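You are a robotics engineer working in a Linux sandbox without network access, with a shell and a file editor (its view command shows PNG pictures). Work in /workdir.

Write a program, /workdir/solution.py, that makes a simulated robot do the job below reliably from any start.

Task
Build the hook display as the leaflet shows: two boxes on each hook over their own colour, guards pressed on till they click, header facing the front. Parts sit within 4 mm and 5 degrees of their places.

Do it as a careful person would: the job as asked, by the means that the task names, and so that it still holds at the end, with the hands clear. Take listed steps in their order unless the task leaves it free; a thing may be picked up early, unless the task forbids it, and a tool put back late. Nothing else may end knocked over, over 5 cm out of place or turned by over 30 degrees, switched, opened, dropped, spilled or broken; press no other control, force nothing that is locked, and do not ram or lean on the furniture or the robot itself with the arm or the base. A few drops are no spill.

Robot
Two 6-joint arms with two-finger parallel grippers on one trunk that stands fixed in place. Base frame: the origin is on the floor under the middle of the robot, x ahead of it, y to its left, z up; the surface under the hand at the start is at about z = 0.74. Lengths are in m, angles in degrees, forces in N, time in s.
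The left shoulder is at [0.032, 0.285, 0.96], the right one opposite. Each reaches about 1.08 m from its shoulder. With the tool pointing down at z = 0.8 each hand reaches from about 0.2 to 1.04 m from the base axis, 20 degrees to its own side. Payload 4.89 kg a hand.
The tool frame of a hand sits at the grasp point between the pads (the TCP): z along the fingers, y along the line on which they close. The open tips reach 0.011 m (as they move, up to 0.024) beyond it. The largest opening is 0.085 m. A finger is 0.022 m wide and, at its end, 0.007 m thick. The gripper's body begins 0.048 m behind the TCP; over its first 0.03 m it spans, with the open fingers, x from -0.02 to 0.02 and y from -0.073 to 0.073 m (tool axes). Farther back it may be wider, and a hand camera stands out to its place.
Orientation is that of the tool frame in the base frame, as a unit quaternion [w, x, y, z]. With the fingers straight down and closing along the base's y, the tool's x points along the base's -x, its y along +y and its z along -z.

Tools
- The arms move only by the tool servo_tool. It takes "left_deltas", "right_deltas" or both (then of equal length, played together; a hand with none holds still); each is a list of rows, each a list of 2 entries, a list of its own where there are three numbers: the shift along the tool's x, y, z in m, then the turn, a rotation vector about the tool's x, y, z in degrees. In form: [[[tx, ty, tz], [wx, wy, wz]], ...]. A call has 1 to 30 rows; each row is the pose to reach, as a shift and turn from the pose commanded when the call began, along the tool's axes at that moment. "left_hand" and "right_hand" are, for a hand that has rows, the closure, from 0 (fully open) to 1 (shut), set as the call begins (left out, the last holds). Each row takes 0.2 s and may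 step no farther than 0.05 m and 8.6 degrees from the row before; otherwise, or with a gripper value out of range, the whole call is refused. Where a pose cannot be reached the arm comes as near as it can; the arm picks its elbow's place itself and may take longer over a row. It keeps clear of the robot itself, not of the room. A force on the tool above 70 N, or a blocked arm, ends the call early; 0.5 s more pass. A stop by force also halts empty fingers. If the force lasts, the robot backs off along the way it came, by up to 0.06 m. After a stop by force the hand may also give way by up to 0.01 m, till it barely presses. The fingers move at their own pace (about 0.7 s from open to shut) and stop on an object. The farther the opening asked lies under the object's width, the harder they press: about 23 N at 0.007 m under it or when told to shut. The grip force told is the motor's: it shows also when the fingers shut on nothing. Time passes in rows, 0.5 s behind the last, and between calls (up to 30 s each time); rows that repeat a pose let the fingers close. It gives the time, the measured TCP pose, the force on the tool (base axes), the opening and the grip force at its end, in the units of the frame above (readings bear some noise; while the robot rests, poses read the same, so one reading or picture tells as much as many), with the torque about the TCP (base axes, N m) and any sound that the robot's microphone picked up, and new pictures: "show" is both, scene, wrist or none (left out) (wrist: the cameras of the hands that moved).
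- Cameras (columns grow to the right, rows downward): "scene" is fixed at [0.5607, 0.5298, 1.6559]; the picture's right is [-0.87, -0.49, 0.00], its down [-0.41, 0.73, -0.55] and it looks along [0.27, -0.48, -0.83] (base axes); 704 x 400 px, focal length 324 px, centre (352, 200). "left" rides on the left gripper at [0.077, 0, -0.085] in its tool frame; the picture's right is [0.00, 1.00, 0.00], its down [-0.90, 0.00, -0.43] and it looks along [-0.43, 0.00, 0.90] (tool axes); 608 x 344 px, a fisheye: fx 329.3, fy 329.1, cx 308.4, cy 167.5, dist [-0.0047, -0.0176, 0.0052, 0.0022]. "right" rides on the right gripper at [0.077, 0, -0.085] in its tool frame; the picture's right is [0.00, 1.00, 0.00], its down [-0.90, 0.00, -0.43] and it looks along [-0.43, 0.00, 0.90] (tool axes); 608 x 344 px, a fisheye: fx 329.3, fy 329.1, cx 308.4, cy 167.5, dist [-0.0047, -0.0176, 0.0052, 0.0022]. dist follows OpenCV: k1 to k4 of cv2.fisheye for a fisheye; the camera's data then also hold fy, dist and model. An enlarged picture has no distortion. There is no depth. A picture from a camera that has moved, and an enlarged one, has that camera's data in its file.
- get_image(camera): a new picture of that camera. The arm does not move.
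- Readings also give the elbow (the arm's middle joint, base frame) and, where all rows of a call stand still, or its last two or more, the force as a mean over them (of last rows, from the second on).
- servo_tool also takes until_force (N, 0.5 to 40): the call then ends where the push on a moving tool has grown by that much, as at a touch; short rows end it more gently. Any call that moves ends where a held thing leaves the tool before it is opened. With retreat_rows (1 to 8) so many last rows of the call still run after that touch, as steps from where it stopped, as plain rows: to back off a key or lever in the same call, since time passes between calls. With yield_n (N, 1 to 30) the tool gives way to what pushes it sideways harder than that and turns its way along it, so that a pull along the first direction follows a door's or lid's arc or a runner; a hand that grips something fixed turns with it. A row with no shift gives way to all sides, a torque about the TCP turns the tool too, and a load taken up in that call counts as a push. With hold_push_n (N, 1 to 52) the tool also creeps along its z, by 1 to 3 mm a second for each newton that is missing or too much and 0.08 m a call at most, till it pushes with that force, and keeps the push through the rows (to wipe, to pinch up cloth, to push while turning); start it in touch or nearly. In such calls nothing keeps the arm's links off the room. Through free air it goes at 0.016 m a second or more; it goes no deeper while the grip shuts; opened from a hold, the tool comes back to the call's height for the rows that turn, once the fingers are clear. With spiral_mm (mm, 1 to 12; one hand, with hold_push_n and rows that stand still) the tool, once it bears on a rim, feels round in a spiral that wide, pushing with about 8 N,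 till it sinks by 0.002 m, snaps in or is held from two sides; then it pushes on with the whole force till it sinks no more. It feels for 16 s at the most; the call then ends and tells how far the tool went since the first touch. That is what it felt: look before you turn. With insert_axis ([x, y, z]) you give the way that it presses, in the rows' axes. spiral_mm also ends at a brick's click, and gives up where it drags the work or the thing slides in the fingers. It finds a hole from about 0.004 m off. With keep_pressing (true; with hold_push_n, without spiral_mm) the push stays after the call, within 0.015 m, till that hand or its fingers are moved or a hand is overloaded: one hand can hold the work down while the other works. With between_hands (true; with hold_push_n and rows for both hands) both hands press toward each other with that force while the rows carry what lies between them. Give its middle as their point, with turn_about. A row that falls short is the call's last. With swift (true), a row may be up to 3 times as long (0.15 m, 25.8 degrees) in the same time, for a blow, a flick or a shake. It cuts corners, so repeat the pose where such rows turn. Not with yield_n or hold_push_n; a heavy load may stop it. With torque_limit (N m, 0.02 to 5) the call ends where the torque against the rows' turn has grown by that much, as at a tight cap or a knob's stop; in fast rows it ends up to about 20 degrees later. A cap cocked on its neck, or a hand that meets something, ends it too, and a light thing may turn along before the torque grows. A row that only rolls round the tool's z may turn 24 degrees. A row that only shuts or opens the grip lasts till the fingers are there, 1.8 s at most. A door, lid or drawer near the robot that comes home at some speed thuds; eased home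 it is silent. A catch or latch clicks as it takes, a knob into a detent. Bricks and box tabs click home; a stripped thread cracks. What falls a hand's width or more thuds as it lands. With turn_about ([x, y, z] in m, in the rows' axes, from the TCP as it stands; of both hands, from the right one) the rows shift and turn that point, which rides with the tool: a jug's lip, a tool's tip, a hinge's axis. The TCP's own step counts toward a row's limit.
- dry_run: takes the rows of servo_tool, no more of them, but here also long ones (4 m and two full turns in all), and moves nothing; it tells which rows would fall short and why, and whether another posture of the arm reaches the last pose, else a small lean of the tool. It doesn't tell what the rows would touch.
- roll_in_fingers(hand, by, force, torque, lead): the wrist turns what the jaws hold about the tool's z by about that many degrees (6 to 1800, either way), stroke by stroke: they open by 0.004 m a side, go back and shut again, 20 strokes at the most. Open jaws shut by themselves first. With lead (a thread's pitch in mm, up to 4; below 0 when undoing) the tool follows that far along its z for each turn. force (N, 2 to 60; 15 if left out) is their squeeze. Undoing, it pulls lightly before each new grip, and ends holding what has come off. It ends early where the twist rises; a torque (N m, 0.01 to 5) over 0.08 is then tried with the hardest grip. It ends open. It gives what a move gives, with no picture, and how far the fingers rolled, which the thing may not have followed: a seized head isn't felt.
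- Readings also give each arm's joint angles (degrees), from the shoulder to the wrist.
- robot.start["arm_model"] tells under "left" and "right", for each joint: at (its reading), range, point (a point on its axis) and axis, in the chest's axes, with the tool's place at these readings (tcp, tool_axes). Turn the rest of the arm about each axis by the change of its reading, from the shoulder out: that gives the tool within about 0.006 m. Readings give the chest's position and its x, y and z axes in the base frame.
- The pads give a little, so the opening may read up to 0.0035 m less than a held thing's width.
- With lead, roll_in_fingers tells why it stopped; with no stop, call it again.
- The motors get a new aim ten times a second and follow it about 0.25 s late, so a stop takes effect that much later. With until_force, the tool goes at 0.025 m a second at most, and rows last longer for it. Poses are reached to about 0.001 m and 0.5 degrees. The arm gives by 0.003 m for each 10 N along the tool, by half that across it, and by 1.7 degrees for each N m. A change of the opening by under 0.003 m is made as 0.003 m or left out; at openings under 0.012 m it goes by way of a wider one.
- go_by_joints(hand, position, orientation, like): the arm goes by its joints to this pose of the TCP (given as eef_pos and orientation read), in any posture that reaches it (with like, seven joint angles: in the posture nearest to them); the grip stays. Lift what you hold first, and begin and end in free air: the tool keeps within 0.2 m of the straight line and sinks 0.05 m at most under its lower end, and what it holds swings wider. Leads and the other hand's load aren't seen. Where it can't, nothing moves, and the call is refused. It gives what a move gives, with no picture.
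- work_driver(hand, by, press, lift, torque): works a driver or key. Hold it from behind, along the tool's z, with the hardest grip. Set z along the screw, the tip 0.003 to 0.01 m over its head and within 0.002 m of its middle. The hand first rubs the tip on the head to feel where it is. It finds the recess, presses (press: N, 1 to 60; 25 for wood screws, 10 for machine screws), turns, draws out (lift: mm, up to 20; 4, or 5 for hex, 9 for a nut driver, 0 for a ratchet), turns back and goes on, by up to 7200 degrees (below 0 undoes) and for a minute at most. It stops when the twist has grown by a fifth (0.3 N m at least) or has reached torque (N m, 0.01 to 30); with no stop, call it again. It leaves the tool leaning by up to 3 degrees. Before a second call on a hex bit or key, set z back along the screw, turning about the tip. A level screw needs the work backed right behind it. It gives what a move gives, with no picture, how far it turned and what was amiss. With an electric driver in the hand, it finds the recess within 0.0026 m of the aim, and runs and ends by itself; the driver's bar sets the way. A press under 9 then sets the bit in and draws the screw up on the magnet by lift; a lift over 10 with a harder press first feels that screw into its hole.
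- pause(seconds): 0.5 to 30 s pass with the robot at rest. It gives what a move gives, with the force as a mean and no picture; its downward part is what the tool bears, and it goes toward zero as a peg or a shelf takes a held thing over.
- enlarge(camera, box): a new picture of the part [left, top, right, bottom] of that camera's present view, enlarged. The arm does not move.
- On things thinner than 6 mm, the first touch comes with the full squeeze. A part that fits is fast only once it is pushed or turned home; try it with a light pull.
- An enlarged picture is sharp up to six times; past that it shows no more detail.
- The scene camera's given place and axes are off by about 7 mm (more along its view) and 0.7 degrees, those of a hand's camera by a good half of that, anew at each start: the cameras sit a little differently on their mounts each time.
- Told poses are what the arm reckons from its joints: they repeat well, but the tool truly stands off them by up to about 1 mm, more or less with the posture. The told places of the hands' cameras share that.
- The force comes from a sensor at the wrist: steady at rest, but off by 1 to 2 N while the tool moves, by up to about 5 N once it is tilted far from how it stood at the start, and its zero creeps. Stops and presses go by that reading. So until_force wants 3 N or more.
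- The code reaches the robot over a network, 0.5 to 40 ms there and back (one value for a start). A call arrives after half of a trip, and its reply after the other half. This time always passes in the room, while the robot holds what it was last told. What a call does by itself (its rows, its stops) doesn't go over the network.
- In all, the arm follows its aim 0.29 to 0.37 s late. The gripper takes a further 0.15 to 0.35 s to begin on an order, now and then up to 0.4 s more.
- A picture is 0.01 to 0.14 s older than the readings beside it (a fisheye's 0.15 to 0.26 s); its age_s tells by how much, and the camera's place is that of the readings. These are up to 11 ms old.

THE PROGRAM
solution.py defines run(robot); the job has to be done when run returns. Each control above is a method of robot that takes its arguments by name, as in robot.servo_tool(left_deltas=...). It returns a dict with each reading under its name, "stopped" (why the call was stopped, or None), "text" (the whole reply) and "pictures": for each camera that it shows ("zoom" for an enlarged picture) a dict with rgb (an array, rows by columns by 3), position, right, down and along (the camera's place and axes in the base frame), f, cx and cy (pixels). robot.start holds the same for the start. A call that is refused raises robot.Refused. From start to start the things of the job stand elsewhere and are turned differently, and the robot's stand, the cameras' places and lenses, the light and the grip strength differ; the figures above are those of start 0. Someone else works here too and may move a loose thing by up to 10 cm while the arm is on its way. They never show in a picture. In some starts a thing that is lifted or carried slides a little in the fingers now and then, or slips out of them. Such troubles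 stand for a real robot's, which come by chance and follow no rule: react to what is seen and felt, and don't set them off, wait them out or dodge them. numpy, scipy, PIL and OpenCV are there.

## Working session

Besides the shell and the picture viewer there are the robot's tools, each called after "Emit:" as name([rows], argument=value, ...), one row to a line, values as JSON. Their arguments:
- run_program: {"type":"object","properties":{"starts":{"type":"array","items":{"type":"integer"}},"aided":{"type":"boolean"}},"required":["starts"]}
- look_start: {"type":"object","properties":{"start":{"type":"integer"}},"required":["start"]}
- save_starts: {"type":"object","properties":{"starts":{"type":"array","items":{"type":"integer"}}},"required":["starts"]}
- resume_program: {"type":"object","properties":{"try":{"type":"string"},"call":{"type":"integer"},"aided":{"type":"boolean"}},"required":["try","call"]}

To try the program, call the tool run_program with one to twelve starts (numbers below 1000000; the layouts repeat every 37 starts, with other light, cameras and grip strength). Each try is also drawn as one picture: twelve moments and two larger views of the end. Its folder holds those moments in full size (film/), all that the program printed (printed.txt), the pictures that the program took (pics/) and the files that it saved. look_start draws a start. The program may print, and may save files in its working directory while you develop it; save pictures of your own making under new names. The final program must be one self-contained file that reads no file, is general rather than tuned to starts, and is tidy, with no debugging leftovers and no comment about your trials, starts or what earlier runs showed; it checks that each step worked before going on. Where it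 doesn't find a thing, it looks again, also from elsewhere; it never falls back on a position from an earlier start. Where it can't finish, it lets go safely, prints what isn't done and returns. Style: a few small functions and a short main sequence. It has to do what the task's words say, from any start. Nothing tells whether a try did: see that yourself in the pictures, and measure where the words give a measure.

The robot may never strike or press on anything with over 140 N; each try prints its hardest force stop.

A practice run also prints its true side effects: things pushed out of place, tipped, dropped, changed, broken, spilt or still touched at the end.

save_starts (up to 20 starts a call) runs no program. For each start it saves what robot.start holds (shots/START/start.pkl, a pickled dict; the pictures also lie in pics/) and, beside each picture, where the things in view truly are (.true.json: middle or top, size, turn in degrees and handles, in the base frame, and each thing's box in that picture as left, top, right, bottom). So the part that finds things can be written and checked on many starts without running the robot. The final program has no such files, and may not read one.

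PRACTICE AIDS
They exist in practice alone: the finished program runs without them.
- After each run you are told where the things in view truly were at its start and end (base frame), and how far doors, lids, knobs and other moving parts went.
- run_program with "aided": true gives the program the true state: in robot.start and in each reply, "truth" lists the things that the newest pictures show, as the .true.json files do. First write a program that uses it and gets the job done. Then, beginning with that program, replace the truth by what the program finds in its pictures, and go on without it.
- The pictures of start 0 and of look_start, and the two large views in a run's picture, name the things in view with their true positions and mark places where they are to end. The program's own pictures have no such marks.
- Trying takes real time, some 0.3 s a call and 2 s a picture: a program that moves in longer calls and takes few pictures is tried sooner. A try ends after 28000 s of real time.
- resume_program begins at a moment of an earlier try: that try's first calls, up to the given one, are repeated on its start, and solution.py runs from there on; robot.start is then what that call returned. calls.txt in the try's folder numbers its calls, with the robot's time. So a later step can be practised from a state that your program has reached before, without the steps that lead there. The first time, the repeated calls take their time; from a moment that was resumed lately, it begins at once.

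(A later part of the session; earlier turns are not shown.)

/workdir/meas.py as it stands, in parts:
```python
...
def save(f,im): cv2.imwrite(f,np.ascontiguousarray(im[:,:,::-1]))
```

Emit:
run_program(starts=[20011,31337,45678,52001,67890,78123])

```text
start 20011: the program ran to its end; ended at 818 s after 415 calls; force stops 0; side effects: none; picture: runs/041_start20011/film.png
truly, at the start (base frame, m): peg panel middle [1.042, -0.371, 0.835], turned -120.0 degrees; header sign middle [0.812, 0.268, 0.768], turned -89.0 degrees; display hook middle [0.824, -0.367, 0.779], turned -91.0 degrees; lens wipes box middle [0.745, 0.174, 0.787], turned 128.0 degrees; lens wipes box middle [0.89, 0.311, 0.787], turned -28.0 degrees; display hook middle [0.823, -0.417, 0.779], turned -91.0 degrees; shoe wipes box middle [0.735, 0.247, 0.787], turned -109.0 degrees; shoe wipes box middle [0.854, 0.095, 0.787], turned -73.0 degrees; display hook middle [0.823, -0.467, 0.779], turned -91.0 degrees; stain wipes box middle [0.739, 0.089, 0.787], turned -125.0 degrees; stain wipes box middle [0.924, 0.22, 0.787], turned 146.0 degrees; tip guard middle [0.718, -0.257, 0.75], turned -72.0 degrees; tip guard middle [0.707, -0.294, 0.75], turned -99.0 degrees; tip guard middle [0.72, -0.463, 0.75], turned -61.0 degrees; hook rest middle [0.851, -0.417, 0.768], turned -91.0 degrees; display foot middle [0.845, -0.1, 0.763], turned -90.0 degrees
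truly, at the end (base frame, m): peg panel middle [0.884, -0.1, 0.845], turned -90.0 degrees; header sign middle [0.883, -0.1, 0.949], turned -90.0 degrees; display hook middle [0.845, -0.024, 0.895], turned -90.0 degrees; lens wipes box middle [0.83, -0.024, 0.847], turned 90.0 degrees; lens wipes box middle [0.858, -0.024, 0.847], turned -90.0 degrees; display hook middle [0.845, -0.1, 0.895], turned -90.0 degrees; shoe wipes box middle [0.831, -0.1, 0.847], turned -90.0 degrees; shoe wipes box middle [0.858, -0.1, 0.847], turned -90.0 degrees; display hook middle [0.845, -0.176, 0.895], turned -90.0 degrees; stain wipes box middle [0.833, -0.176, 0.847], turned -90.0 degrees; stain wipes box middle [0.858, -0.176, 0.847], turned 90.0 degrees; tip guard middle [0.801, -0.024, 0.883], turned -92.0 degrees; tip guard middle [0.801, -0.1, 0.883], turned -90.0 degrees; tip guard middle [0.801, -0.176, 0.883], turned -94.0 degrees
Setback: the yellow box slipped out of the fingers.
The display is built.

start 31337: the program ran to its end; ended at 657 s after 340 calls; force stops 0; side effects: none; picture: runs/041_start31337/film.png
truly, at the start (base frame, m): peg panel middle [0.959, -0.331, 0.835], turned -75.0 degrees; header sign middle [0.936, 0.144, 0.768], turned 90.0 degrees; display hook middle [0.767, -0.319, 0.779], turned -58.0 degrees; lens wipes box middle [0.661, 0.21, 0.787], turned -97.0 degrees; lens wipes box middle [0.785, 0.334, 0.787], turned -51.0 degrees; display hook middle [0.793, -0.361, 0.779], turned -58.0 degrees; shoe wipes box middle [0.696, 0.35, 0.787], turned -69.0 degrees; shoe wipes box middle [0.805, 0.123, 0.787], turned -87.0 degrees; display hook middle [0.819, -0.404, 0.779], turned -58.0 degrees; stain wipes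 box middle [0.667, 0.031, 0.787], turned -126.0 degrees; stain wipes box middle [0.898, 0.207, 0.787], turned -92.0 degrees; tip guard middle [0.673, -0.224, 0.75], turned 78.0 degrees; tip guard middle [0.665, -0.294, 0.75], turned -127.0 degrees; tip guard middle [0.645, -0.366, 0.75], turned -92.0 degrees; display foot middle [0.795, -0.05, 0.763], turned -90.0 degrees
truly, at the end (base frame, m): peg panel middle [0.834, -0.05, 0.845], turned -90.0 degrees; header sign middle [0.833, -0.049, 0.949], turned -90.0 degrees; display hook middle [0.795, 0.027, 0.895], turned -90.0 degrees; lens wipes box middle [0.806, 0.027, 0.847], turned -90.0 degrees; lens wipes box middle [0.783, 0.027, 0.847], turned -90.0 degrees; display hook middle [0.795, -0.049, 0.895], turned -90.0 degrees; shoe wipes box middle [0.807, -0.049, 0.847], turned -90.0 degrees; shoe wipes box middle [0.782, -0.049, 0.847], turned -90.0 degrees; display hook middle [0.795, -0.125, 0.895], turned -90.0 degrees; stain wipes box middle [0.806, -0.125, 0.847], turned -90.0 degrees; stain wipes box middle [0.781, -0.125, 0.847], turned -90.0 degrees; tip guard middle [0.751, 0.027, 0.883], turned 90.0 degrees; tip guard middle [0.751, -0.049, 0.883], turned -90.0 degrees; tip guard middle [0.751, -0.125, 0.883], turned -91.0 degrees
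The display is built.

start 45678: the program ran to its end; ended at 703 s after 362 calls; force stops 0; side effects: none; picture: runs/041_start45678/film.png
truly, at the start (base frame, m): peg panel middle [0.98, -0.375, 0.835], turned -83.0 degrees; header sign middle [0.937, 0.198, 0.768], turned -94.0 degrees; display hook middle [0.824, -0.358, 0.779], turned -84.0 degrees; lens wipes box middle [0.703, 0.147, 0.787], turned -97.0 degrees; lens wipes box middle [0.766, 0.203, 0.787], turned -67.0 degrees; display hook middle [0.829, -0.408, 0.779], turned -84.0 degrees; shoe wipes box middle [0.822, 0.173, 0.787], turned 118.0 degrees; shoe wipes box middle [0.97, 0.018, 0.787], turned -128.0 degrees; display hook middle [0.834, -0.458, 0.779], turned -84.0 degrees; stain wipes box middle [0.678, -0.001, 0.787], turned -99.0 degrees; stain wipes box middle [0.889, 0.215, 0.787], turned -88.0 degrees; tip guard middle [0.683, -0.236, 0.75], turned -67.0 degrees; tip guard middle [0.875, -0.286, 0.75], turned -66.0 degrees; tip guard middle [0.679, -0.436, 0.75], turned -104.0 degrees; hook rest middle [0.857, -0.405, 0.768], turned -84.0 degrees; panel holder middle [0.98, -0.375, 0.753], turned -83.0 degrees
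truly, at the end (base frame, m): peg panel middle [0.884, -0.1, 0.845], turned -90.0 degrees; header sign middle [0.883, -0.099, 0.949], turned -90.0 degrees; display hook middle [0.845, -0.023, 0.895], turned -90.0 degrees; lens wipes box middle [0.831, -0.023, 0.847], turned -90.0 degrees; lens wipes box middle [0.857, -0.023, 0.847], turned -90.0 degrees; display hook middle [0.845, -0.1, 0.895], turned -90.0 degrees; shoe wipes box middle [0.858, -0.1, 0.847], turned 90.0 degrees; shoe wipes box middle [0.833, -0.1, 0.847], turned 90.0 degrees; display hook middle [0.845, -0.175, 0.895], turned -90.0 degrees; stain wipes box middle [0.859, -0.175, 0.847], turned -90.0 degrees; stain wipes box middle [0.834, -0.175, 0.847], turned -90.0 degrees; tip guard middle [0.801, -0.023, 0.883], turned -91.0 degrees; tip guard middle [0.801, -0.1, 0.883], turned -93.0 degrees; tip guard middle [0.801, -0.175, 0.883], turned -90.0 degrees
The display is built.

start 52001: the program ran to its end; ended at 876 s after 453 calls; force stops 0; side effects: none; picture: runs/041_start52001/film.png
truly, at the start (base frame, m): peg panel middle [1.066, -0.376, 0.835], turned -76.0 degrees; header sign middle [0.958, -0.204, 0.768], turned -96.0 degrees; display hook middle [0.831, -0.332, 0.779], turned -88.0 degrees; lens wipes box middle [0.83, 0.158, 0.787], turned -75.0 degrees; lens wipes box middle [0.945, 0.284, 0.787], turned 155.0 degrees; display hook middle [0.832, -0.382, 0.779], turned -88.0 degrees; shoe wipes box middle [0.778, 0.217, 0.787], turned -111.0 degrees; shoe wipes box middle [0.994, 0.075, 0.787], turned -74.0 degrees; display hook middle [0.834, -0.432, 0.779], turned -88.0 degrees; stain wipes box middle [0.784, 0.085, 0.787], turned 47.0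 degrees; stain wipes box middle [0.921, 0.215, 0.787], turned -73.0 degrees; tip guard middle [0.704, -0.212, 0.75], turned -93.0 degrees; tip guard middle [0.717, -0.274, 0.75], turned -102.0 degrees; tip guard middle [0.708, -0.386, 0.75], turned -103.0 degrees; hook rest middle [0.86, -0.381, 0.768], turned -88.0 degrees; display foot middle [0.845, -0.1, 0.763], turned -90.0 degrees
truly, at the end (base frame, m): peg panel middle [0.884, -0.1, 0.845], turned -90.0 degrees; header sign middle [0.883, -0.1, 0.949], turned -90.0 degrees; display hook middle [0.845, -0.024, 0.895], turned -90.0 degrees; lens wipes box middle [0.833, -0.024, 0.847], turned -90.0 degrees; lens wipes box middle [0.856, -0.024, 0.847], turned 90.0 degrees; display hook middle [0.845, -0.1, 0.895], turned -90.0 degrees; shoe wipes box middle [0.856, -0.1, 0.847], turned -90.0 degrees; shoe wipes box middle [0.832, -0.1, 0.847], turned -90.0 degrees; display hook middle [0.845, -0.176, 0.895], turned -90.0 degrees; stain wipes box middle [0.833, -0.176, 0.847], turned 90.0 degrees; stain wipes box middle [0.856, -0.176, 0.847], turned -90.0 degrees; tip guard middle [0.801, -0.024, 0.883], turned -90.0 degrees; tip guard middle [0.801, -0.1, 0.883], turned -90.0 degrees; tip guard middle [0.801, -0.176, 0.883], turned -90.0 degrees
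Setback: the teal box slipped out of the fingers.
The header met resistance; lining it up again.
The display is built.

start 67890: the program ran to its end; ended at 1683 s after 699 calls; force stops 0; side effects: none; picture: runs/041_start67890/film.png
truly, at the start (base frame, m): peg panel middle [1.028, -0.358, 0.835], turned -61.0 degrees; header sign middle [0.939, 0.172, 0.768], turned 70.0 degrees; display hook middle [0.831, -0.338, 0.779], turned -117.0 degrees; lens wipes box middle [0.777, 0.188, 0.787], turned -107.0 degrees; lens wipes box middle [0.848, 0.314, 0.787], turned -53.0 degrees; display hook middle [0.808, -0.382, 0.779], turned -117.0 degrees; shoe wipes box middle [0.719, 0.318, 0.787], turned -121.0 degrees; shoe wipes box middle [0.932, 0.01, 0.787], turned -83.0 degrees; display hook middle [0.786, -0.427, 0.779], turned -117.0 degrees; stain wipes box middle [0.652, 0.008, 0.787], turned -55.0 degrees; stain wipes box middle [0.846, 0.094, 0.787], turned -136.0 degrees; tip guard middle [0.637, -0.314, 0.75], turned -166.0 degrees; tip guard middle [0.746, -0.319, 0.75], turned -36.0 degrees; tip guard middle [0.639, -0.417, 0.75], turned -108.0 degrees; hook rest middle [0.833, -0.395, 0.768], turned -117.0 degrees; display foot middle [0.795, -0.1, 0.763], turned -90.0 degrees
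truly, at the end (base frame, m): peg panel middle [0.834, -0.1, 0.845], turned -90.0 degrees; header sign middle [0.939, 0.172, 0.768], turned 70.0 degrees; display hook middle [0.795, -0.024, 0.895], turned -90.0 degrees; lens wipes box middle [0.811, -0.024, 0.848], turned -90.0 degrees; lens wipes box middle [0.785, -0.024, 0.847], turned -90.0 degrees; display hook middle [0.795, -0.099, 0.895], turned -90.0 degrees; shoe wipes box middle [0.811, -0.099, 0.848], turned -90.0 degrees; shoe wipes box middle [0.925, 0.0, 0.751], turned -87.0 degrees; display hook middle [0.795, -0.175, 0.895], turned -90.0 degrees; stain wipes box middle [0.81, -0.175, 0.847], turned -90.0 degrees; stain wipes box middle [0.786, -0.175, 0.847], turned -90.0 degrees; tip guard middle [0.637, -0.314, 0.75], turned -166.0 degrees; tip guard middle [0.746, -0.319, 0.75], turned -36.0 degrees; tip guard middle [0.639, -0.417, 0.75], turned -108.0 degrees
Setback: the yellow box slipped out of the fingers.
Setback: the yellow box did not come along.
Setback: no part for the front yellow box has been found that can be gripped.
Setback: no part for the front yellow box has been found that can be gripped.
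Setback: no part for the front yellow box has been found that can be gripped.
Setback: no part for the front yellow box has been found that can be gripped.
Setback: no part for the front yellow box has been found that can be gripped.
Setback: no part for the front yellow box has been found that can be gripped.
Setback: no part for the front yellow box has been found that can be gripped.
Setback: no part for the front yellow box has been found that can be gripped.
Setback: no part for the front yellow box has been found that can be gripped.
Setback: no part for the front yellow box has been found that can be gripped.
Setback: no part for the front yellow box has been found that can be gripped.
Setback: no part for the front yellow box has been found that can be gripped.
Setback: no part for the front yellow box has been found that can be gripped.
Setback: no part for the front yellow box has been found that can be gripped.
Setback: no part for the front yellow box has been found that can be gripped.
Not done: front yellow box, guard over teal, guard over yellow, guard over red, header

start 78123: the program ran to its end; ended at 647 s after 340 calls; force stops 0; side effects: none; picture: runs/041_start78123/film.png
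truly, at the start (base frame, m): peg panel middle [1.066, -0.376, 0.835], turned -76.0 degrees; header sign middle [0.958, -0.204, 0.768], turned -96.0 degrees; display hook middle [0.831, -0.332, 0.779], turned -88.0 degrees; lens wipes box middle [0.83, 0.158, 0.787], turned -75.0 degrees; lens wipes box middle [0.945, 0.284, 0.787], turned 155.0 degrees; display hook middle [0.832, -0.382, 0.779], turned -88.0 degrees; shoe wipes box middle [0.778, 0.217, 0.787], turned -111.0 degrees; shoe wipes box middle [0.994, 0.075, 0.787], turned -74.0 degrees; display hook middle [0.834, -0.432, 0.779], turned -88.0 degrees; stain wipes box middle [0.784, 0.085, 0.787], turned 47.0 degrees; stain wipes box middle [0.921, 0.215, 0.787], turned -73.0 degrees; tip guard middle [0.704, -0.212, 0.75], turned -93.0 degrees; tip guard middle [0.717, -0.274, 0.75], turned -102.0 degrees; tip guard middle [0.708, -0.386, 0.75], turned -103.0 degrees; hook rest middle [0.86, -0.381, 0.768], turned -88.0 degrees; display foot middle [0.845, -0.1, 0.763], turned -90.0 degrees
truly, at the end (base frame, m): peg panel middle [0.885, -0.1, 0.845], turned -90.0 degrees; header sign middle [0.884, -0.1, 0.949], turned -90.0 degrees; display hook middle [0.845, -0.024, 0.895], turned -90.0 degrees; lens wipes box middle [0.832, -0.024, 0.847], turned -90.0 degrees; lens wipes box middle [0.86, -0.024, 0.847], turned 90.0 degrees; display hook middle [0.845, -0.099, 0.895], turned -90.0 degrees; shoe wipes box middle [0.857, -0.099, 0.847], turned -90.0 degrees; shoe wipes box middle [0.834, -0.099, 0.847], turned -90.0 degrees; display hook middle [0.845, -0.176, 0.895], turned -90.0 degrees; stain wipes box middle [0.832, -0.176, 0.847], turned 90.0 degrees; stain wipes box middle [0.856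, -0.176, 0.847], turned -90.0 degrees; tip guard middle [0.801, -0.024, 0.883], turned -90.0 degrees; tip guard middle [0.802, -0.099, 0.883], turned -90.0 degrees; tip guard middle [0.802, -0.176, 0.883], turned -90.0 degrees; night pad pack middle [0.65, 0.812, 1.117], turned 1.0 degrees
The display is built.
```

```bash
cd /workdir && cmp solution.py final_040.py && echo same && wc -l solution.py && ls runs | tail -15 && ls runs/041_start67890 && ls runs/040_start7004 && ls runs/040_start7004/film
```

```text
same
1964 solution.py
038_start5012
038_start6005
039_start27
040_start10002
040_start7004
040_start7013
040_start7016
040_start8000
040_start9001
041_start20011
041_start31337
041_start45678
041_start52001
041_start67890
041_start78123
calls.txt
film
film.png
pics
printed.txt
solution.py
calls.txt
film
film.png
pics
printed.txt
solution.py
00_0s.png
01_25s.png
02_78s.png
03_108s.png
04_142s.png
05_183s.png
06_258s.png
07_322s.png
08_399s.png
09_502s.png
10_694s.png
11_813s.png
```

View /workdir/runs/041_start67890/film.png

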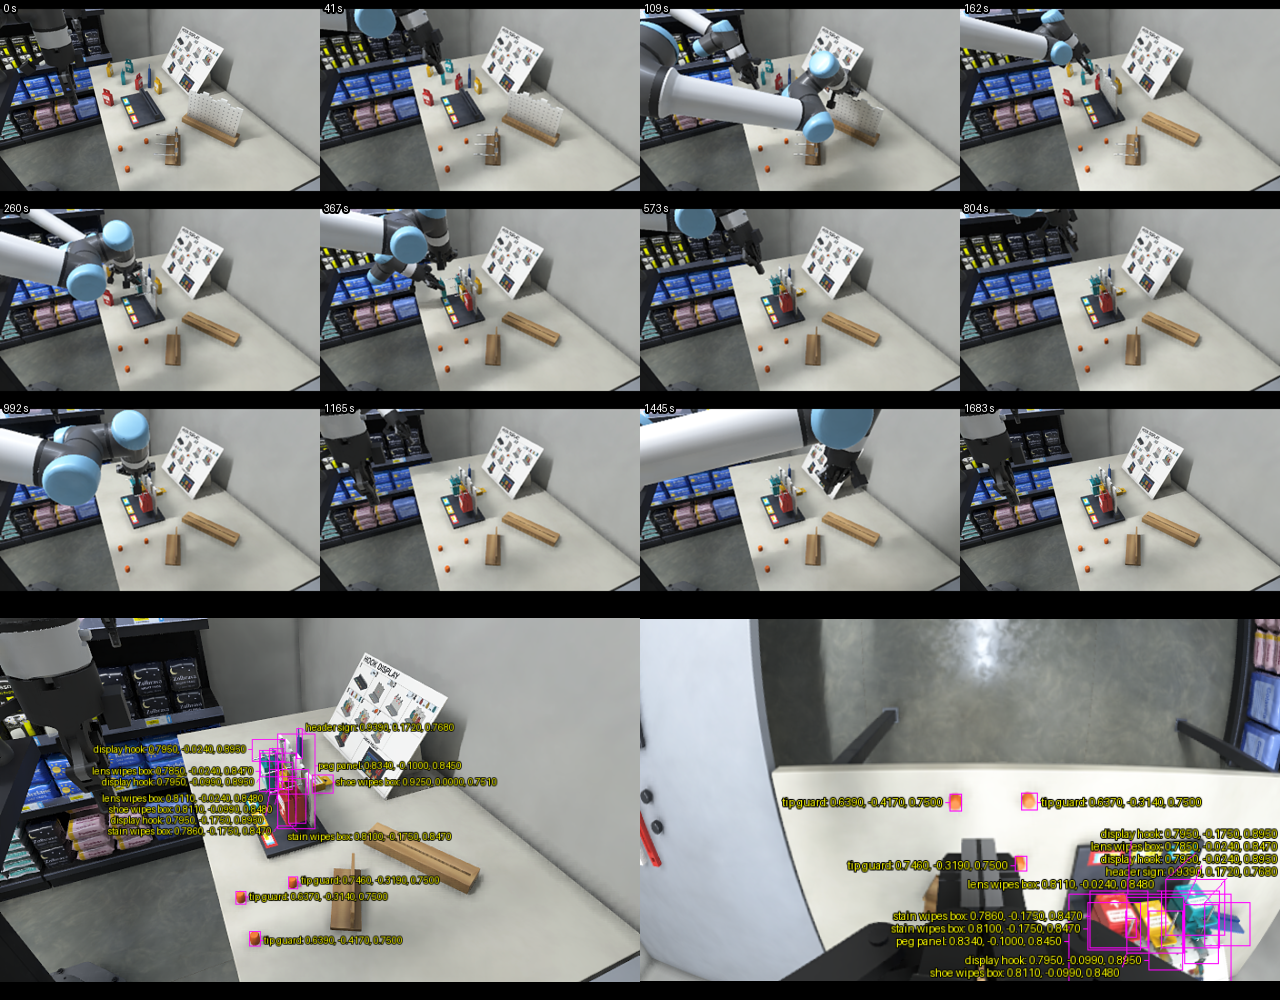

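```bash
cd /workdir && for d in runs/040_* runs/041_*; do echo "== $d"; cat $d/printed.txt | tail -8; ls $d/pics | grep png | tail -3 | tr '\n' ' '; echo; done; cat score36.py | head -40
```

```text
== runs/040_start10002
Setback: the guard is not where it was.
Setback: the fingers shut at 0.0 mm instead of 18 mm.
The display is built.
556_zoom.png 559_zoom.png 561_zoom.png 
== runs/040_start7004
Setback: the fingers shut at 0.0 mm instead of 18 mm.
The display is built.
454_zoom.png 458_zoom.png 460_zoom.png 
== runs/040_start7013
Setback: the guard does not show in the fingers.
The display is built.
454_zoom.png 458_zoom.png 460_zoom.png 
== runs/040_start7016
Setback: a yellow box is not where it was.
The display is built.
482_zoom.png 485_zoom.png 487_zoom.png 
== runs/040_start8000
The display is built.
540_zoom.png 543_zoom.png 545_zoom.png 
== runs/040_start9001
The display is built.
434_zoom.png 437_zoom.png 440_zoom.png 
== runs/041_start20011
Setback: the yellow box slipped out of the fingers.
The display is built.
453_zoom.png 456_zoom.png 458_zoom.png 
== runs/041_start31337
The display is built.
374_zoom.png 379_zoom.png 381_zoom.png 
== runs/041_start45678
The display is built.
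395_zoom.png 399_zoom.png 402_zoom.png 
== runs/041_start52001
Setback: the teal box slipped out of the fingers.
The header met resistance; lining it up again.
The display is built.
493_zoom.png 496_zoom.png 498_zoom.png 
== runs/041_start67890
Setback: no part for the front yellow box has been found that can be gripped.
Setback: no part for the front yellow box has been found that can be gripped.
Setback: no part for the front yellow box has been found that can be gripped.
Setback: no part for the front yellow box has been found that can be gripped.
Setback: no part for the front yellow box has been found that can be gripped.
Setback: no part for the front yellow box has been found that can be gripped.
Setback: no part for the front yellow box has been found that can be gripped.
Not done: front yellow box, guard over teal, guard over yellow, guard over red, header
751_zoom.png 754_zoom.png 756_zoom.png 
== runs/041_start78123
The display is built.
373_zoom.png 376_zoom.png 379_zoom.png 
import numpy as np
# true end positions (mm) as reported by runs 035/036: foot xy, panel, header, hooks, boxes, guards
R={
25:((795,-100),(834,-100),(833,-100),[(795,-23),(795,-99),(795,-175)],[(805,-23),(783,-23),(781,-99),(806,-99),(805,-175),(781,-175)],[(751,-23),(751,-99),(751,-175)]),
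26:((795,-150),(834,-150),(833,-150),[(795,-73),(795,-150),(795,-225)],[(805,-73),(782,-73),(807,-150),(781,-150),(785,-225),(808,-225)],[(751,-73),(751,-150),(751,-225)]),
27:((795,-150),(834,-150),(833,-149),[(795,-74),(795,-149),(795,-225)],[(805,-74),(782,-74),(782,-149),(806,-149),(806,-225),(783,-225)],[(751,-74),(751,-149),(751,-225)]),
28:((845,0),(884,0),(883,0),[(845,77),(845,1),(845,-75)],[(831,77),(855,77),(855,1),(832,1),(855,-75),(832,-75)],[(801,77),(801,1),(801,-75)]),
29:((795,-50),(834,-50),(833,-50),[(795,27),(795,-49),(795,-125)],[(808,27),(783,27),(807,-49),(782,-49),(805,-125),(782,-125)],[(751,27),(751,-49),(751,-125)]),
30:((845,0),(884,0),(883,1),[(845,77),(845,1),(845,-75)],[(832,77),(857,77),(857,1),(833,1),(833,-75),(858,-75)],[(801,77),(801,1),(801,-75)]),
31:((845,-100),(889,-99),(888,-99),[(849,-23),(849,-98),(849,-174)],[(836,-23),(862,-23),(840,-99),(862,-98),(837,-174),(863,-174)],[(806,-23),(806,-99),(806,-174)]),
32:((795,-100),(834,-100),(834,-100),[(795,-23),(795,-99),(795,-176)],[(805,-23),(783,-23),(808,-99),(783,-99),(808,-176),(784,-176)],[(751,-23),(751,-99),(751,-176)]),
33:((845,0),(884,0),(883,0),[(845,76),(845,1),(845,-75)],[(856,76),(834,76),(857,1),(833,1),(858,-75),(833,-75)],[(801,76),(801,1),(801,-75)]),
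34:((845,0),(884,0),(883,1),[(845,77),(845,1),(845,-76)],[(855,77),(832,77),(831,1),(858,1),(857,-76),(833,-76)],[(801,77),(801,1),(801,-76)]),
35:((795,-50),(834,-50),(834,-49),[(795,27),(795,-49),(795,-126)],[(807,27),(782,26),(808,-49),(781,-49),(806,-126),(782,-126)],[(751,27),(751,-49),(751,-126)]),
36:((795,-50),(834,-50),(834,-49),[(795,27),(795,-50),(795,-125)],[(807,27),(784,27),(783,-50),(809,-50),(782,-125),(808,-125)],[(751,27),(751,-50),(751,-125)])}
Y=(76,0,-76)
def worst(P,T,z,zt,f): return max(min(np.linalg.norm([p[0]-f[0]-t[0],p[1]-f[1]-t[1],z-763-zt]) for p in P) for t in T)
def row(s,f):
    _,p,h,H,B,G=R[s]
    print(s,f,'panel %.1f hooks %.1f boxes %.1f guards %.1f header %.1f'%(worst([p],[(40,0)],845,82.5,f),worst(H,[(1,y) for y in Y],895,133.5,f),worst(B,[(x,y) for x in (12.5,-12) for y in Y],847,84,f),worst(G,[(-43,y) for y in Y],883,122,f),worst([h],[(40,0)],949,186,f)))
for s in R: row(s,R[s][0])
row(31,(849.7,-99))
```

```bash
cd /workdir && python3 - <<'E'
import glob
from PIL import Image, ImageDraw
ds=sorted(glob.glob('runs/040_*')+glob.glob('runs/041_*'))
W,H=520,330
sheet=Image.new('RGB',(W*3,H*4))
for i,d in enumerate(ds):
    z=sorted(glob.glob(d+'/pics/*_zoom.png'))
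    im=Image.open(z[-1]).convert('RGB'); im.thumbnail((W,H))
    ImageDraw.Draw(im).text((4,4),d.split('/')[-1]+' '+z[-1].split('/')[-1],fill=(255,0,255))
    sheet.paste(im,((i%3)*W,(i//3)*H))
sheet.save('/workdir/sheet_040_041.png')
E
```

```text
(no output)
```

View /workdir/sheet_040_041.png

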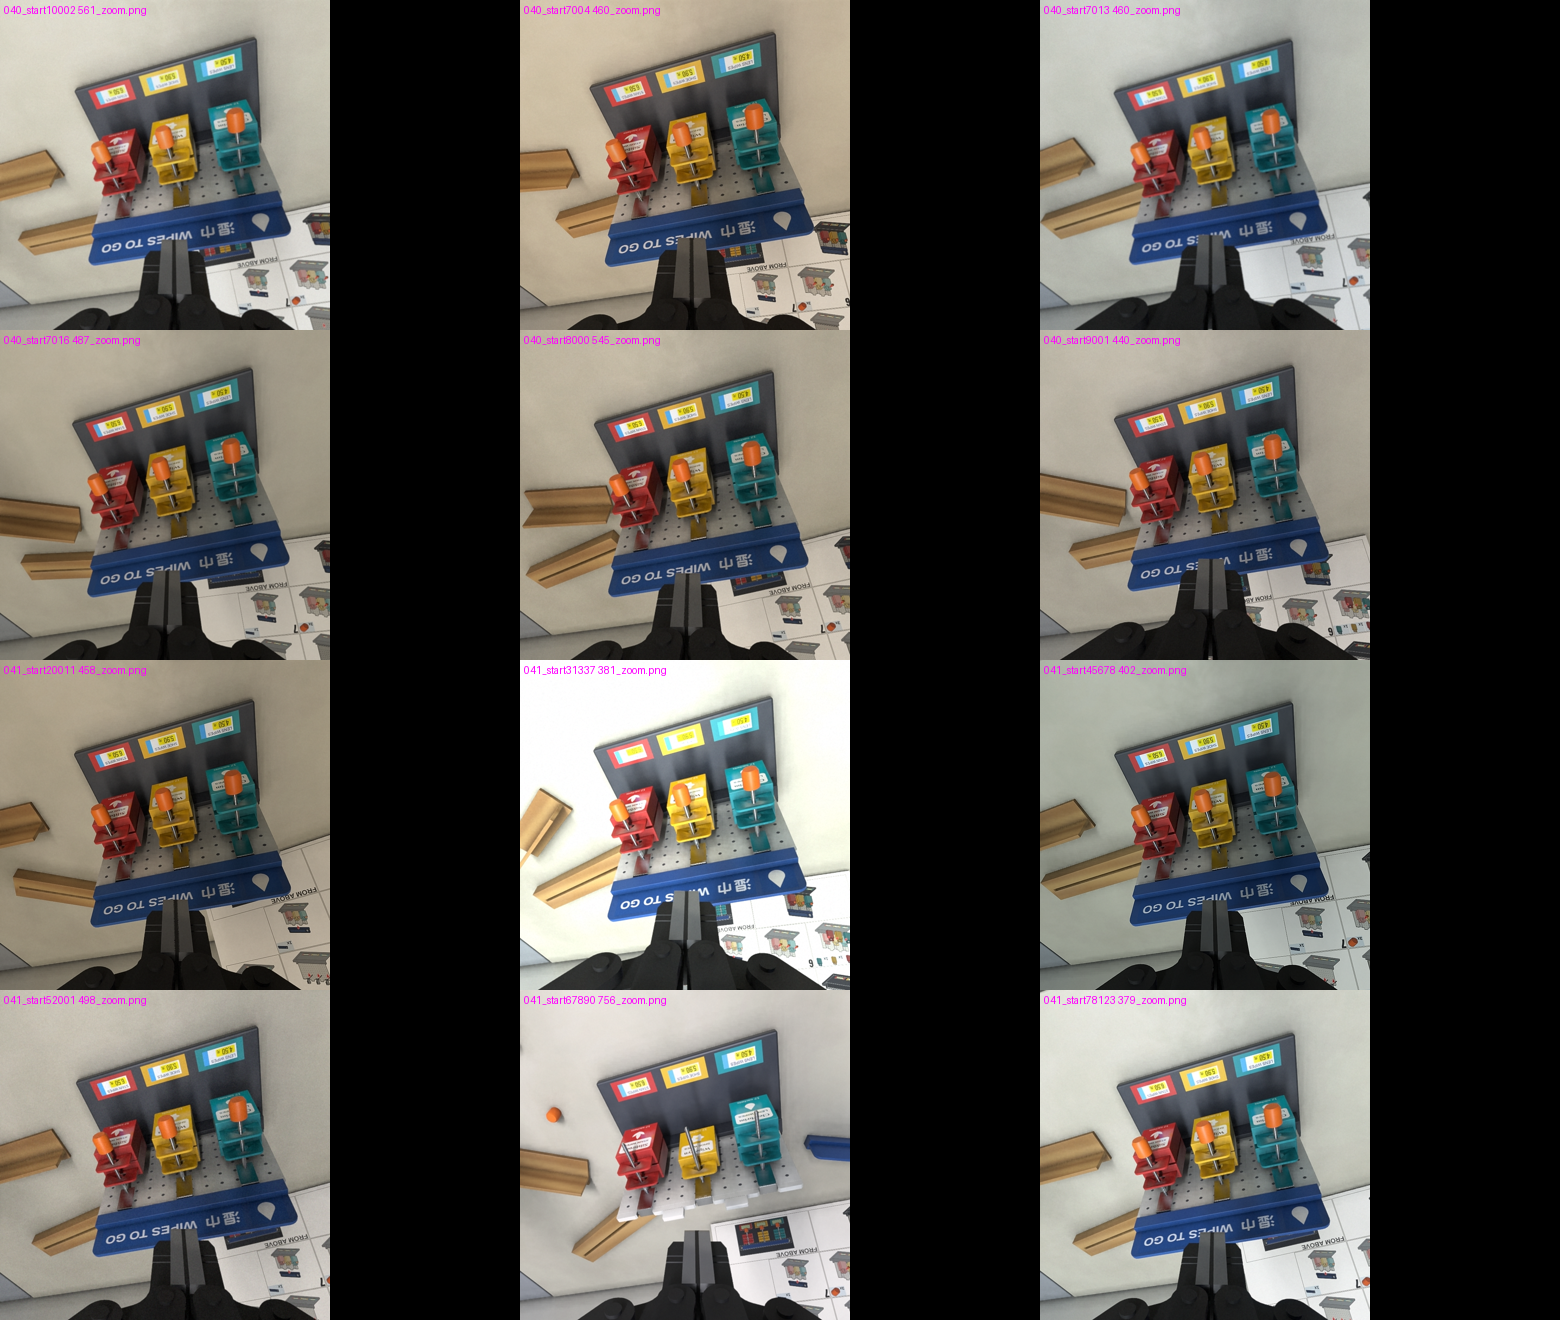

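```bash
cd /workdir && python3 - <<'E'
import glob
from PIL import Image, ImageDraw
ds=sorted(glob.glob('runs/040_*')+glob.glob('runs/041_*'))
ds=[d for d in ds if '67890' not in d]
W,H=640,380
for k in range(2):
    sheet=Image.new('RGB',(W*2,H*3))
    for i,d in enumerate(ds[k*6:k*6+6]):
        im=Image.open(d+'/film.png').convert('RGB')
        c=im.crop((0,im.height-382,640,im.height-2))
        ImageDraw.Draw(c).text((4,4),d.split('/')[-1],fill=(255,0,255))
        sheet.paste(c,((i%2)*W,(i//2)*H))
    sheet.save(f'/workdir/sheet_end_{k}.png')
E
grep -nE "open\(|pickle|np\.load|imread|truth|import " solution.py | head -20
```

```text
6:import collections
7:import contextlib
8:import dataclasses
9:import functools
10:import itertools
12:import cv2
13:import numpy as np
14:from scipy.optimize import least_squares
15:from scipy.spatial import ConvexHull, KDTree
16:from scipy.spatial.transform import Rotation
```

```bash
cd /workdir && wc -l src/*.py && cat runs/041_start67890/printed.txt && grep -n "^def \|^class \|    def " solution.py
```

```text
   122 src/a_geometry.py
   222 src/b_arm.py
   129 src/c_parts.py
   317 src/d_vision.py
   324 src/e_world.py
   304 src/f_grips.py
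   546 src/g_task.py
   132 src/z_debug.py
  2096 total
Setback: the yellow box slipped out of the fingers.
Setback: the yellow box did not come along.
Setback: no part for the front yellow box has been found that can be gripped.
Setback: no part for the front yellow box has been found that can be gripped.
Setback: no part for the front yellow box has been found that can be gripped.
Setback: no part for the front yellow box has been found that can be gripped.
Setback: no part for the front yellow box has been found that can be gripped.
Setback: no part for the front yellow box has been found that can be gripped.
Setback: no part for the front yellow box has been found that can be gripped.
Setback: no part for the front yellow box has been found that can be gripped.
Setback: no part for the front yellow box has been found that can be gripped.
Setback: no part for the front yellow box has been found that can be gripped.
Setback: no part for the front yellow box has been found that can be gripped.
Setback: no part for the front yellow box has been found that can be gripped.
Setback: no part for the front yellow box has been found that can be gripped.
Setback: no part for the front yellow box has been found that can be gripped.
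Setback: no part for the front yellow box has been found that can be gripped.
Not done: front yellow box, guard over teal, guard over yellow, guard over red, header
24:class Trouble(Exception):
30:def pose(position=(0, 0, 0), rotvec=(0, 0, 0)):
39:def shift(x=0, y=0, z=0):
46:def turn(axis, degrees):
50:def rotvec_of(T):
54:def apply(T, points):
58:def unit(v):
62:def apart(A, B):
67:def between(A, B, share):
75:def block(x0, x1, y0, y1, z0, z1):
81:def bar(p, q, across, half_across, half_thick, overhang=0.0):
90:def widened(cuboids, margin):
96:def corners(cuboids):
100:def clearance(a, b, enough=0.03):
115:def behind(eye, points, cuboids):
139:def fingertip(gap):
145:def hand_cuboids(gap):
155:def camera_pose(picture):
162:class Arm:
165:    def __init__(self, robot, name):
177:    def joints(self, T, reserve=0):
202:    def skeleton(self, q):
212:    def tool_at(self, q):
218:    def links(self, q):
225:    def shape(self, T, gap):
230:    def body(self):
233:    def read(self, reply):
242:    def servo(self, poses, gap=None, **options):
262:    def follow(self, waypoints, step=0.04, settle=1, **options):
277:    def go(self, waypoints, step=0.04):
282:    def set_gap(self, gap):
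285:    def room(self, T, gap, obstacles, load=None, reserve=4):
295:    def room_along(self, waypoints, gap, obstacles, load=None):
306:    def swing(self, A, B, straight):
318:    def route(self, start, goal, gap, obstacles, load=None, margin=0.016):
324:        def free(T):
328:        def passable(poses):
333:        def escapes(end, up):
349:def slab(*limits, bevel=0):
355:def lathe(*rings):
361:def rectangle(width, height):
365:class Kind:
373:    def __init__(self, name, colour, solids, marks=(), spacing=6, downs=(-Z,), twins=1, least=0.45):
391:    def edges_of(solid):
399:    def covered(self, point, normals, part):
405:    def showing(self, eye, samples):
411:    def standing(self, down):
420:def on_faces(half_thickness, y, z):
425:def box_kind(colour):
458:class Thing:
461:    def __init__(self, kind, place):
465:    def cuboids(self):
468:    def centre(self):
471:    def outline(self):
486:def sample(image, pixels):
491:def white_balance(rgb):
498:class View:
501:    def __init__(self, picture, arm, robot_body):
524:    def camera(self, mount_error=None):
528:    def project(self, points, mount_error=None):
534:    def sees(self, points, cuboids):
541:    def mask(self, colour):
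544:    def edge_distances(self, colour):
556:def visible_samples(kind, place, view, others):
565:def likeness(kind, places, sights, width):
584:def nudged(place, steps, frame):
589:def freedom(x=0.0, y=0.0, z=0.0, about_x=0.0, about_y=0.0, about_z=0.0):
594:def search(kind, place, views, others, spread, frame, tries=300):
609:def matches(kind, place, view, others, reach):
632:def misfit(pairs, place, mount_error=None):
639:def refine(kind, place, views, others, spread, frame, step=0.0):
650:def quality(kind, place, views, others):
656:def fit(kind, place, views, others, spread, frame=None):
663:def calibrate(arms, foot, views, others):
668:    def unpack(values):
672:    def residuals(values):
690:def promising(kind, spots, views, others):
692:    def signs(view):
703:def guesses(kind, spots, views, others, postures, yaws):
725:def alike(kind, A, B, distance, angle):
732:def find(kind, spots, views, others, count=1, postures=None, yaws=range(0, 360, 12), spreads=(ON_TABLE,)):
745:def dark_dots(view):
753:def lattice(dots, tree, seed):
767:def panel_by_holes(view):
787:def spots_in(frame, x0, x1, y0, y1, step=6):
806:def viewpoint(distance, azimuth, tilt, roll):
812:class World:
815:    def __init__(self, robot):
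826:    def all(self, kind):
829:    def solids(self, *left_out):
832:    def obstacles(self, *left_out):
835:    def ground(self, points):
841:    def in_the_way(self, arm):
845:    def route(self, arm, goal):
850:    def set_gap(self, arm, gap):
856:    def move(self, arm, goal, onward=()):
869:    def edge_out(self, arm):
874:    def park(self, arm):
882:    def picture(self, arm, points=None):
895:    def aim_camera(self, arm, points, hiding, distance, inward, tilt, roll=0, keep_off=NOTHING):
914:    def look_round(self, points, distance, directions):
923:    def relocate(self, thing, place):
931:    def known_at(self, kind, place, *left_out):
935:    def refit(self, thing, views, spread, frame=None, least=None):
943:    def find_near(self, kind, seeds, views, spread, margin=0.0):
953:    def forget(self, thing):
957:    def lacks(self, kind):
961:    def missing(self, view, *left_out):
981:def overviews(world):
992:def find_foot(world):
1007:def find_furniture(world, views):
1015:def find_in_seats(world, kind, views):
1023:def turn_print_forward(world, header, views):
1039:def find_parts(world, views, spots, spreads=(ON_TABLE,)):
1054:def label_colours(foot, views):
1058:    def shown(colour, label):
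1065:def whole_table(world):
1069:def survey(world):
1085:def check_things(world, views):
1097:def search_near(world, thing, views):
1107:def search_table(world, views):
1120:class Grip:
1137:def grips(point, across, width, opening, depth, leans, aside=0, banks=(0,), skews=(0,), skew_axis=X, cost=0.0):
1153:def box_grips():
1167:def hook_grips():
1179:def guard_grips():
1189:def header_grips():
1202:def panel_grips():
1217:def tightness(room):
1221:def alternatives(kind):
1226:def takes(world, arm, thing, grip, obstacles):
1250:def deliveries(arm, kind, grip, way, obstacles):
1263:def letting_go(grip):
1267:def choices(world, kind):
1272:def best_plan(world, things, way, among=None, holder=NOTHING):
1295:def ranked_spots(world, thing):
1304:def free_spots(world, thing):
1313:def lowering(place):
1317:def resting_places(world, thing):
1325:def usable_choices(world, thing, way):
1332:def plan_from(world, thing, place, *arguments):
1340:def turned_over(thing, place):
1345:def staging(world, thing, way):
1359:def easy_to_grip(world, thing, obstacles):
1364:def clearing(world, thing, obstacles):
1375:def handover(world, thing, way):
1392:def top_points(thing):
1402:def dragging(world, thing):
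1428:def reach(arm, take, grip):
1439:def close_on(arm, kind):
1447:def open_fingers(arm, place=None):
1453:def withdraw(arm):
1458:def let_go(arm):
1463:def hover_over(world, plan):
1472:def grab(plan):
1480:def take_hold(world, plan):
1497:def pick_up(world, plan, lift=None):
1502:def hold_up(world, plan, place):
1508:def carry(arm, places, **options):
1513:def see_in_hand(world, arm, views):
1522:def set_down(world, arm, place):
1533:def drag(world, thing, arm, touch, pull):
1551:def back_up(world, arm, hook):
1565:def put_away(world, arm):
1584:def free_hands(world):
1598:class Step:
1605:    def __init__(self, name, kind, base, offset, stations, lead=0.0, guards=()):
1610:    def goal(self):
1614:    def approach(self):
1619:    def outline(self, thing):
1624:    def error(self):
1631:    def fits(self, distance=4.0, angle=5.0):
1635:    def settled(self):
1640:def leaflet_stages(foot, colours):
1660:def open_steps(stages):
1671:def register(world, base, views):
1682:def both_views(world, step, thing):
1689:def plumb(hook):
1694:def check(world, step, views):
1709:def find_on_the_way(world, step, views):
1719:def inspect(world, stages):
1739:def recover(world, stages):
1753:def lower_in(arm, way):
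1760:def press_home(world, step, arm, way):
1782:def watch(world, step, plan, tools):
1792:def insert(world, step, plan, stations):
1811:def rehang(world, step, plan, stations):
1822:def put_in_place(world, step, plan):
1847:def trying(world, plan):
1857:def move_aside(world, plan, place):
1863:def make_room(world, stages):
1879:def regrip(world, step, thing, way):
1895:def work_with(world, steps, parts):
1917:def work_on(world, steps):
1925:def build(world, stages):
1946:def stand_clear(world):
1955:def run(robot):
```

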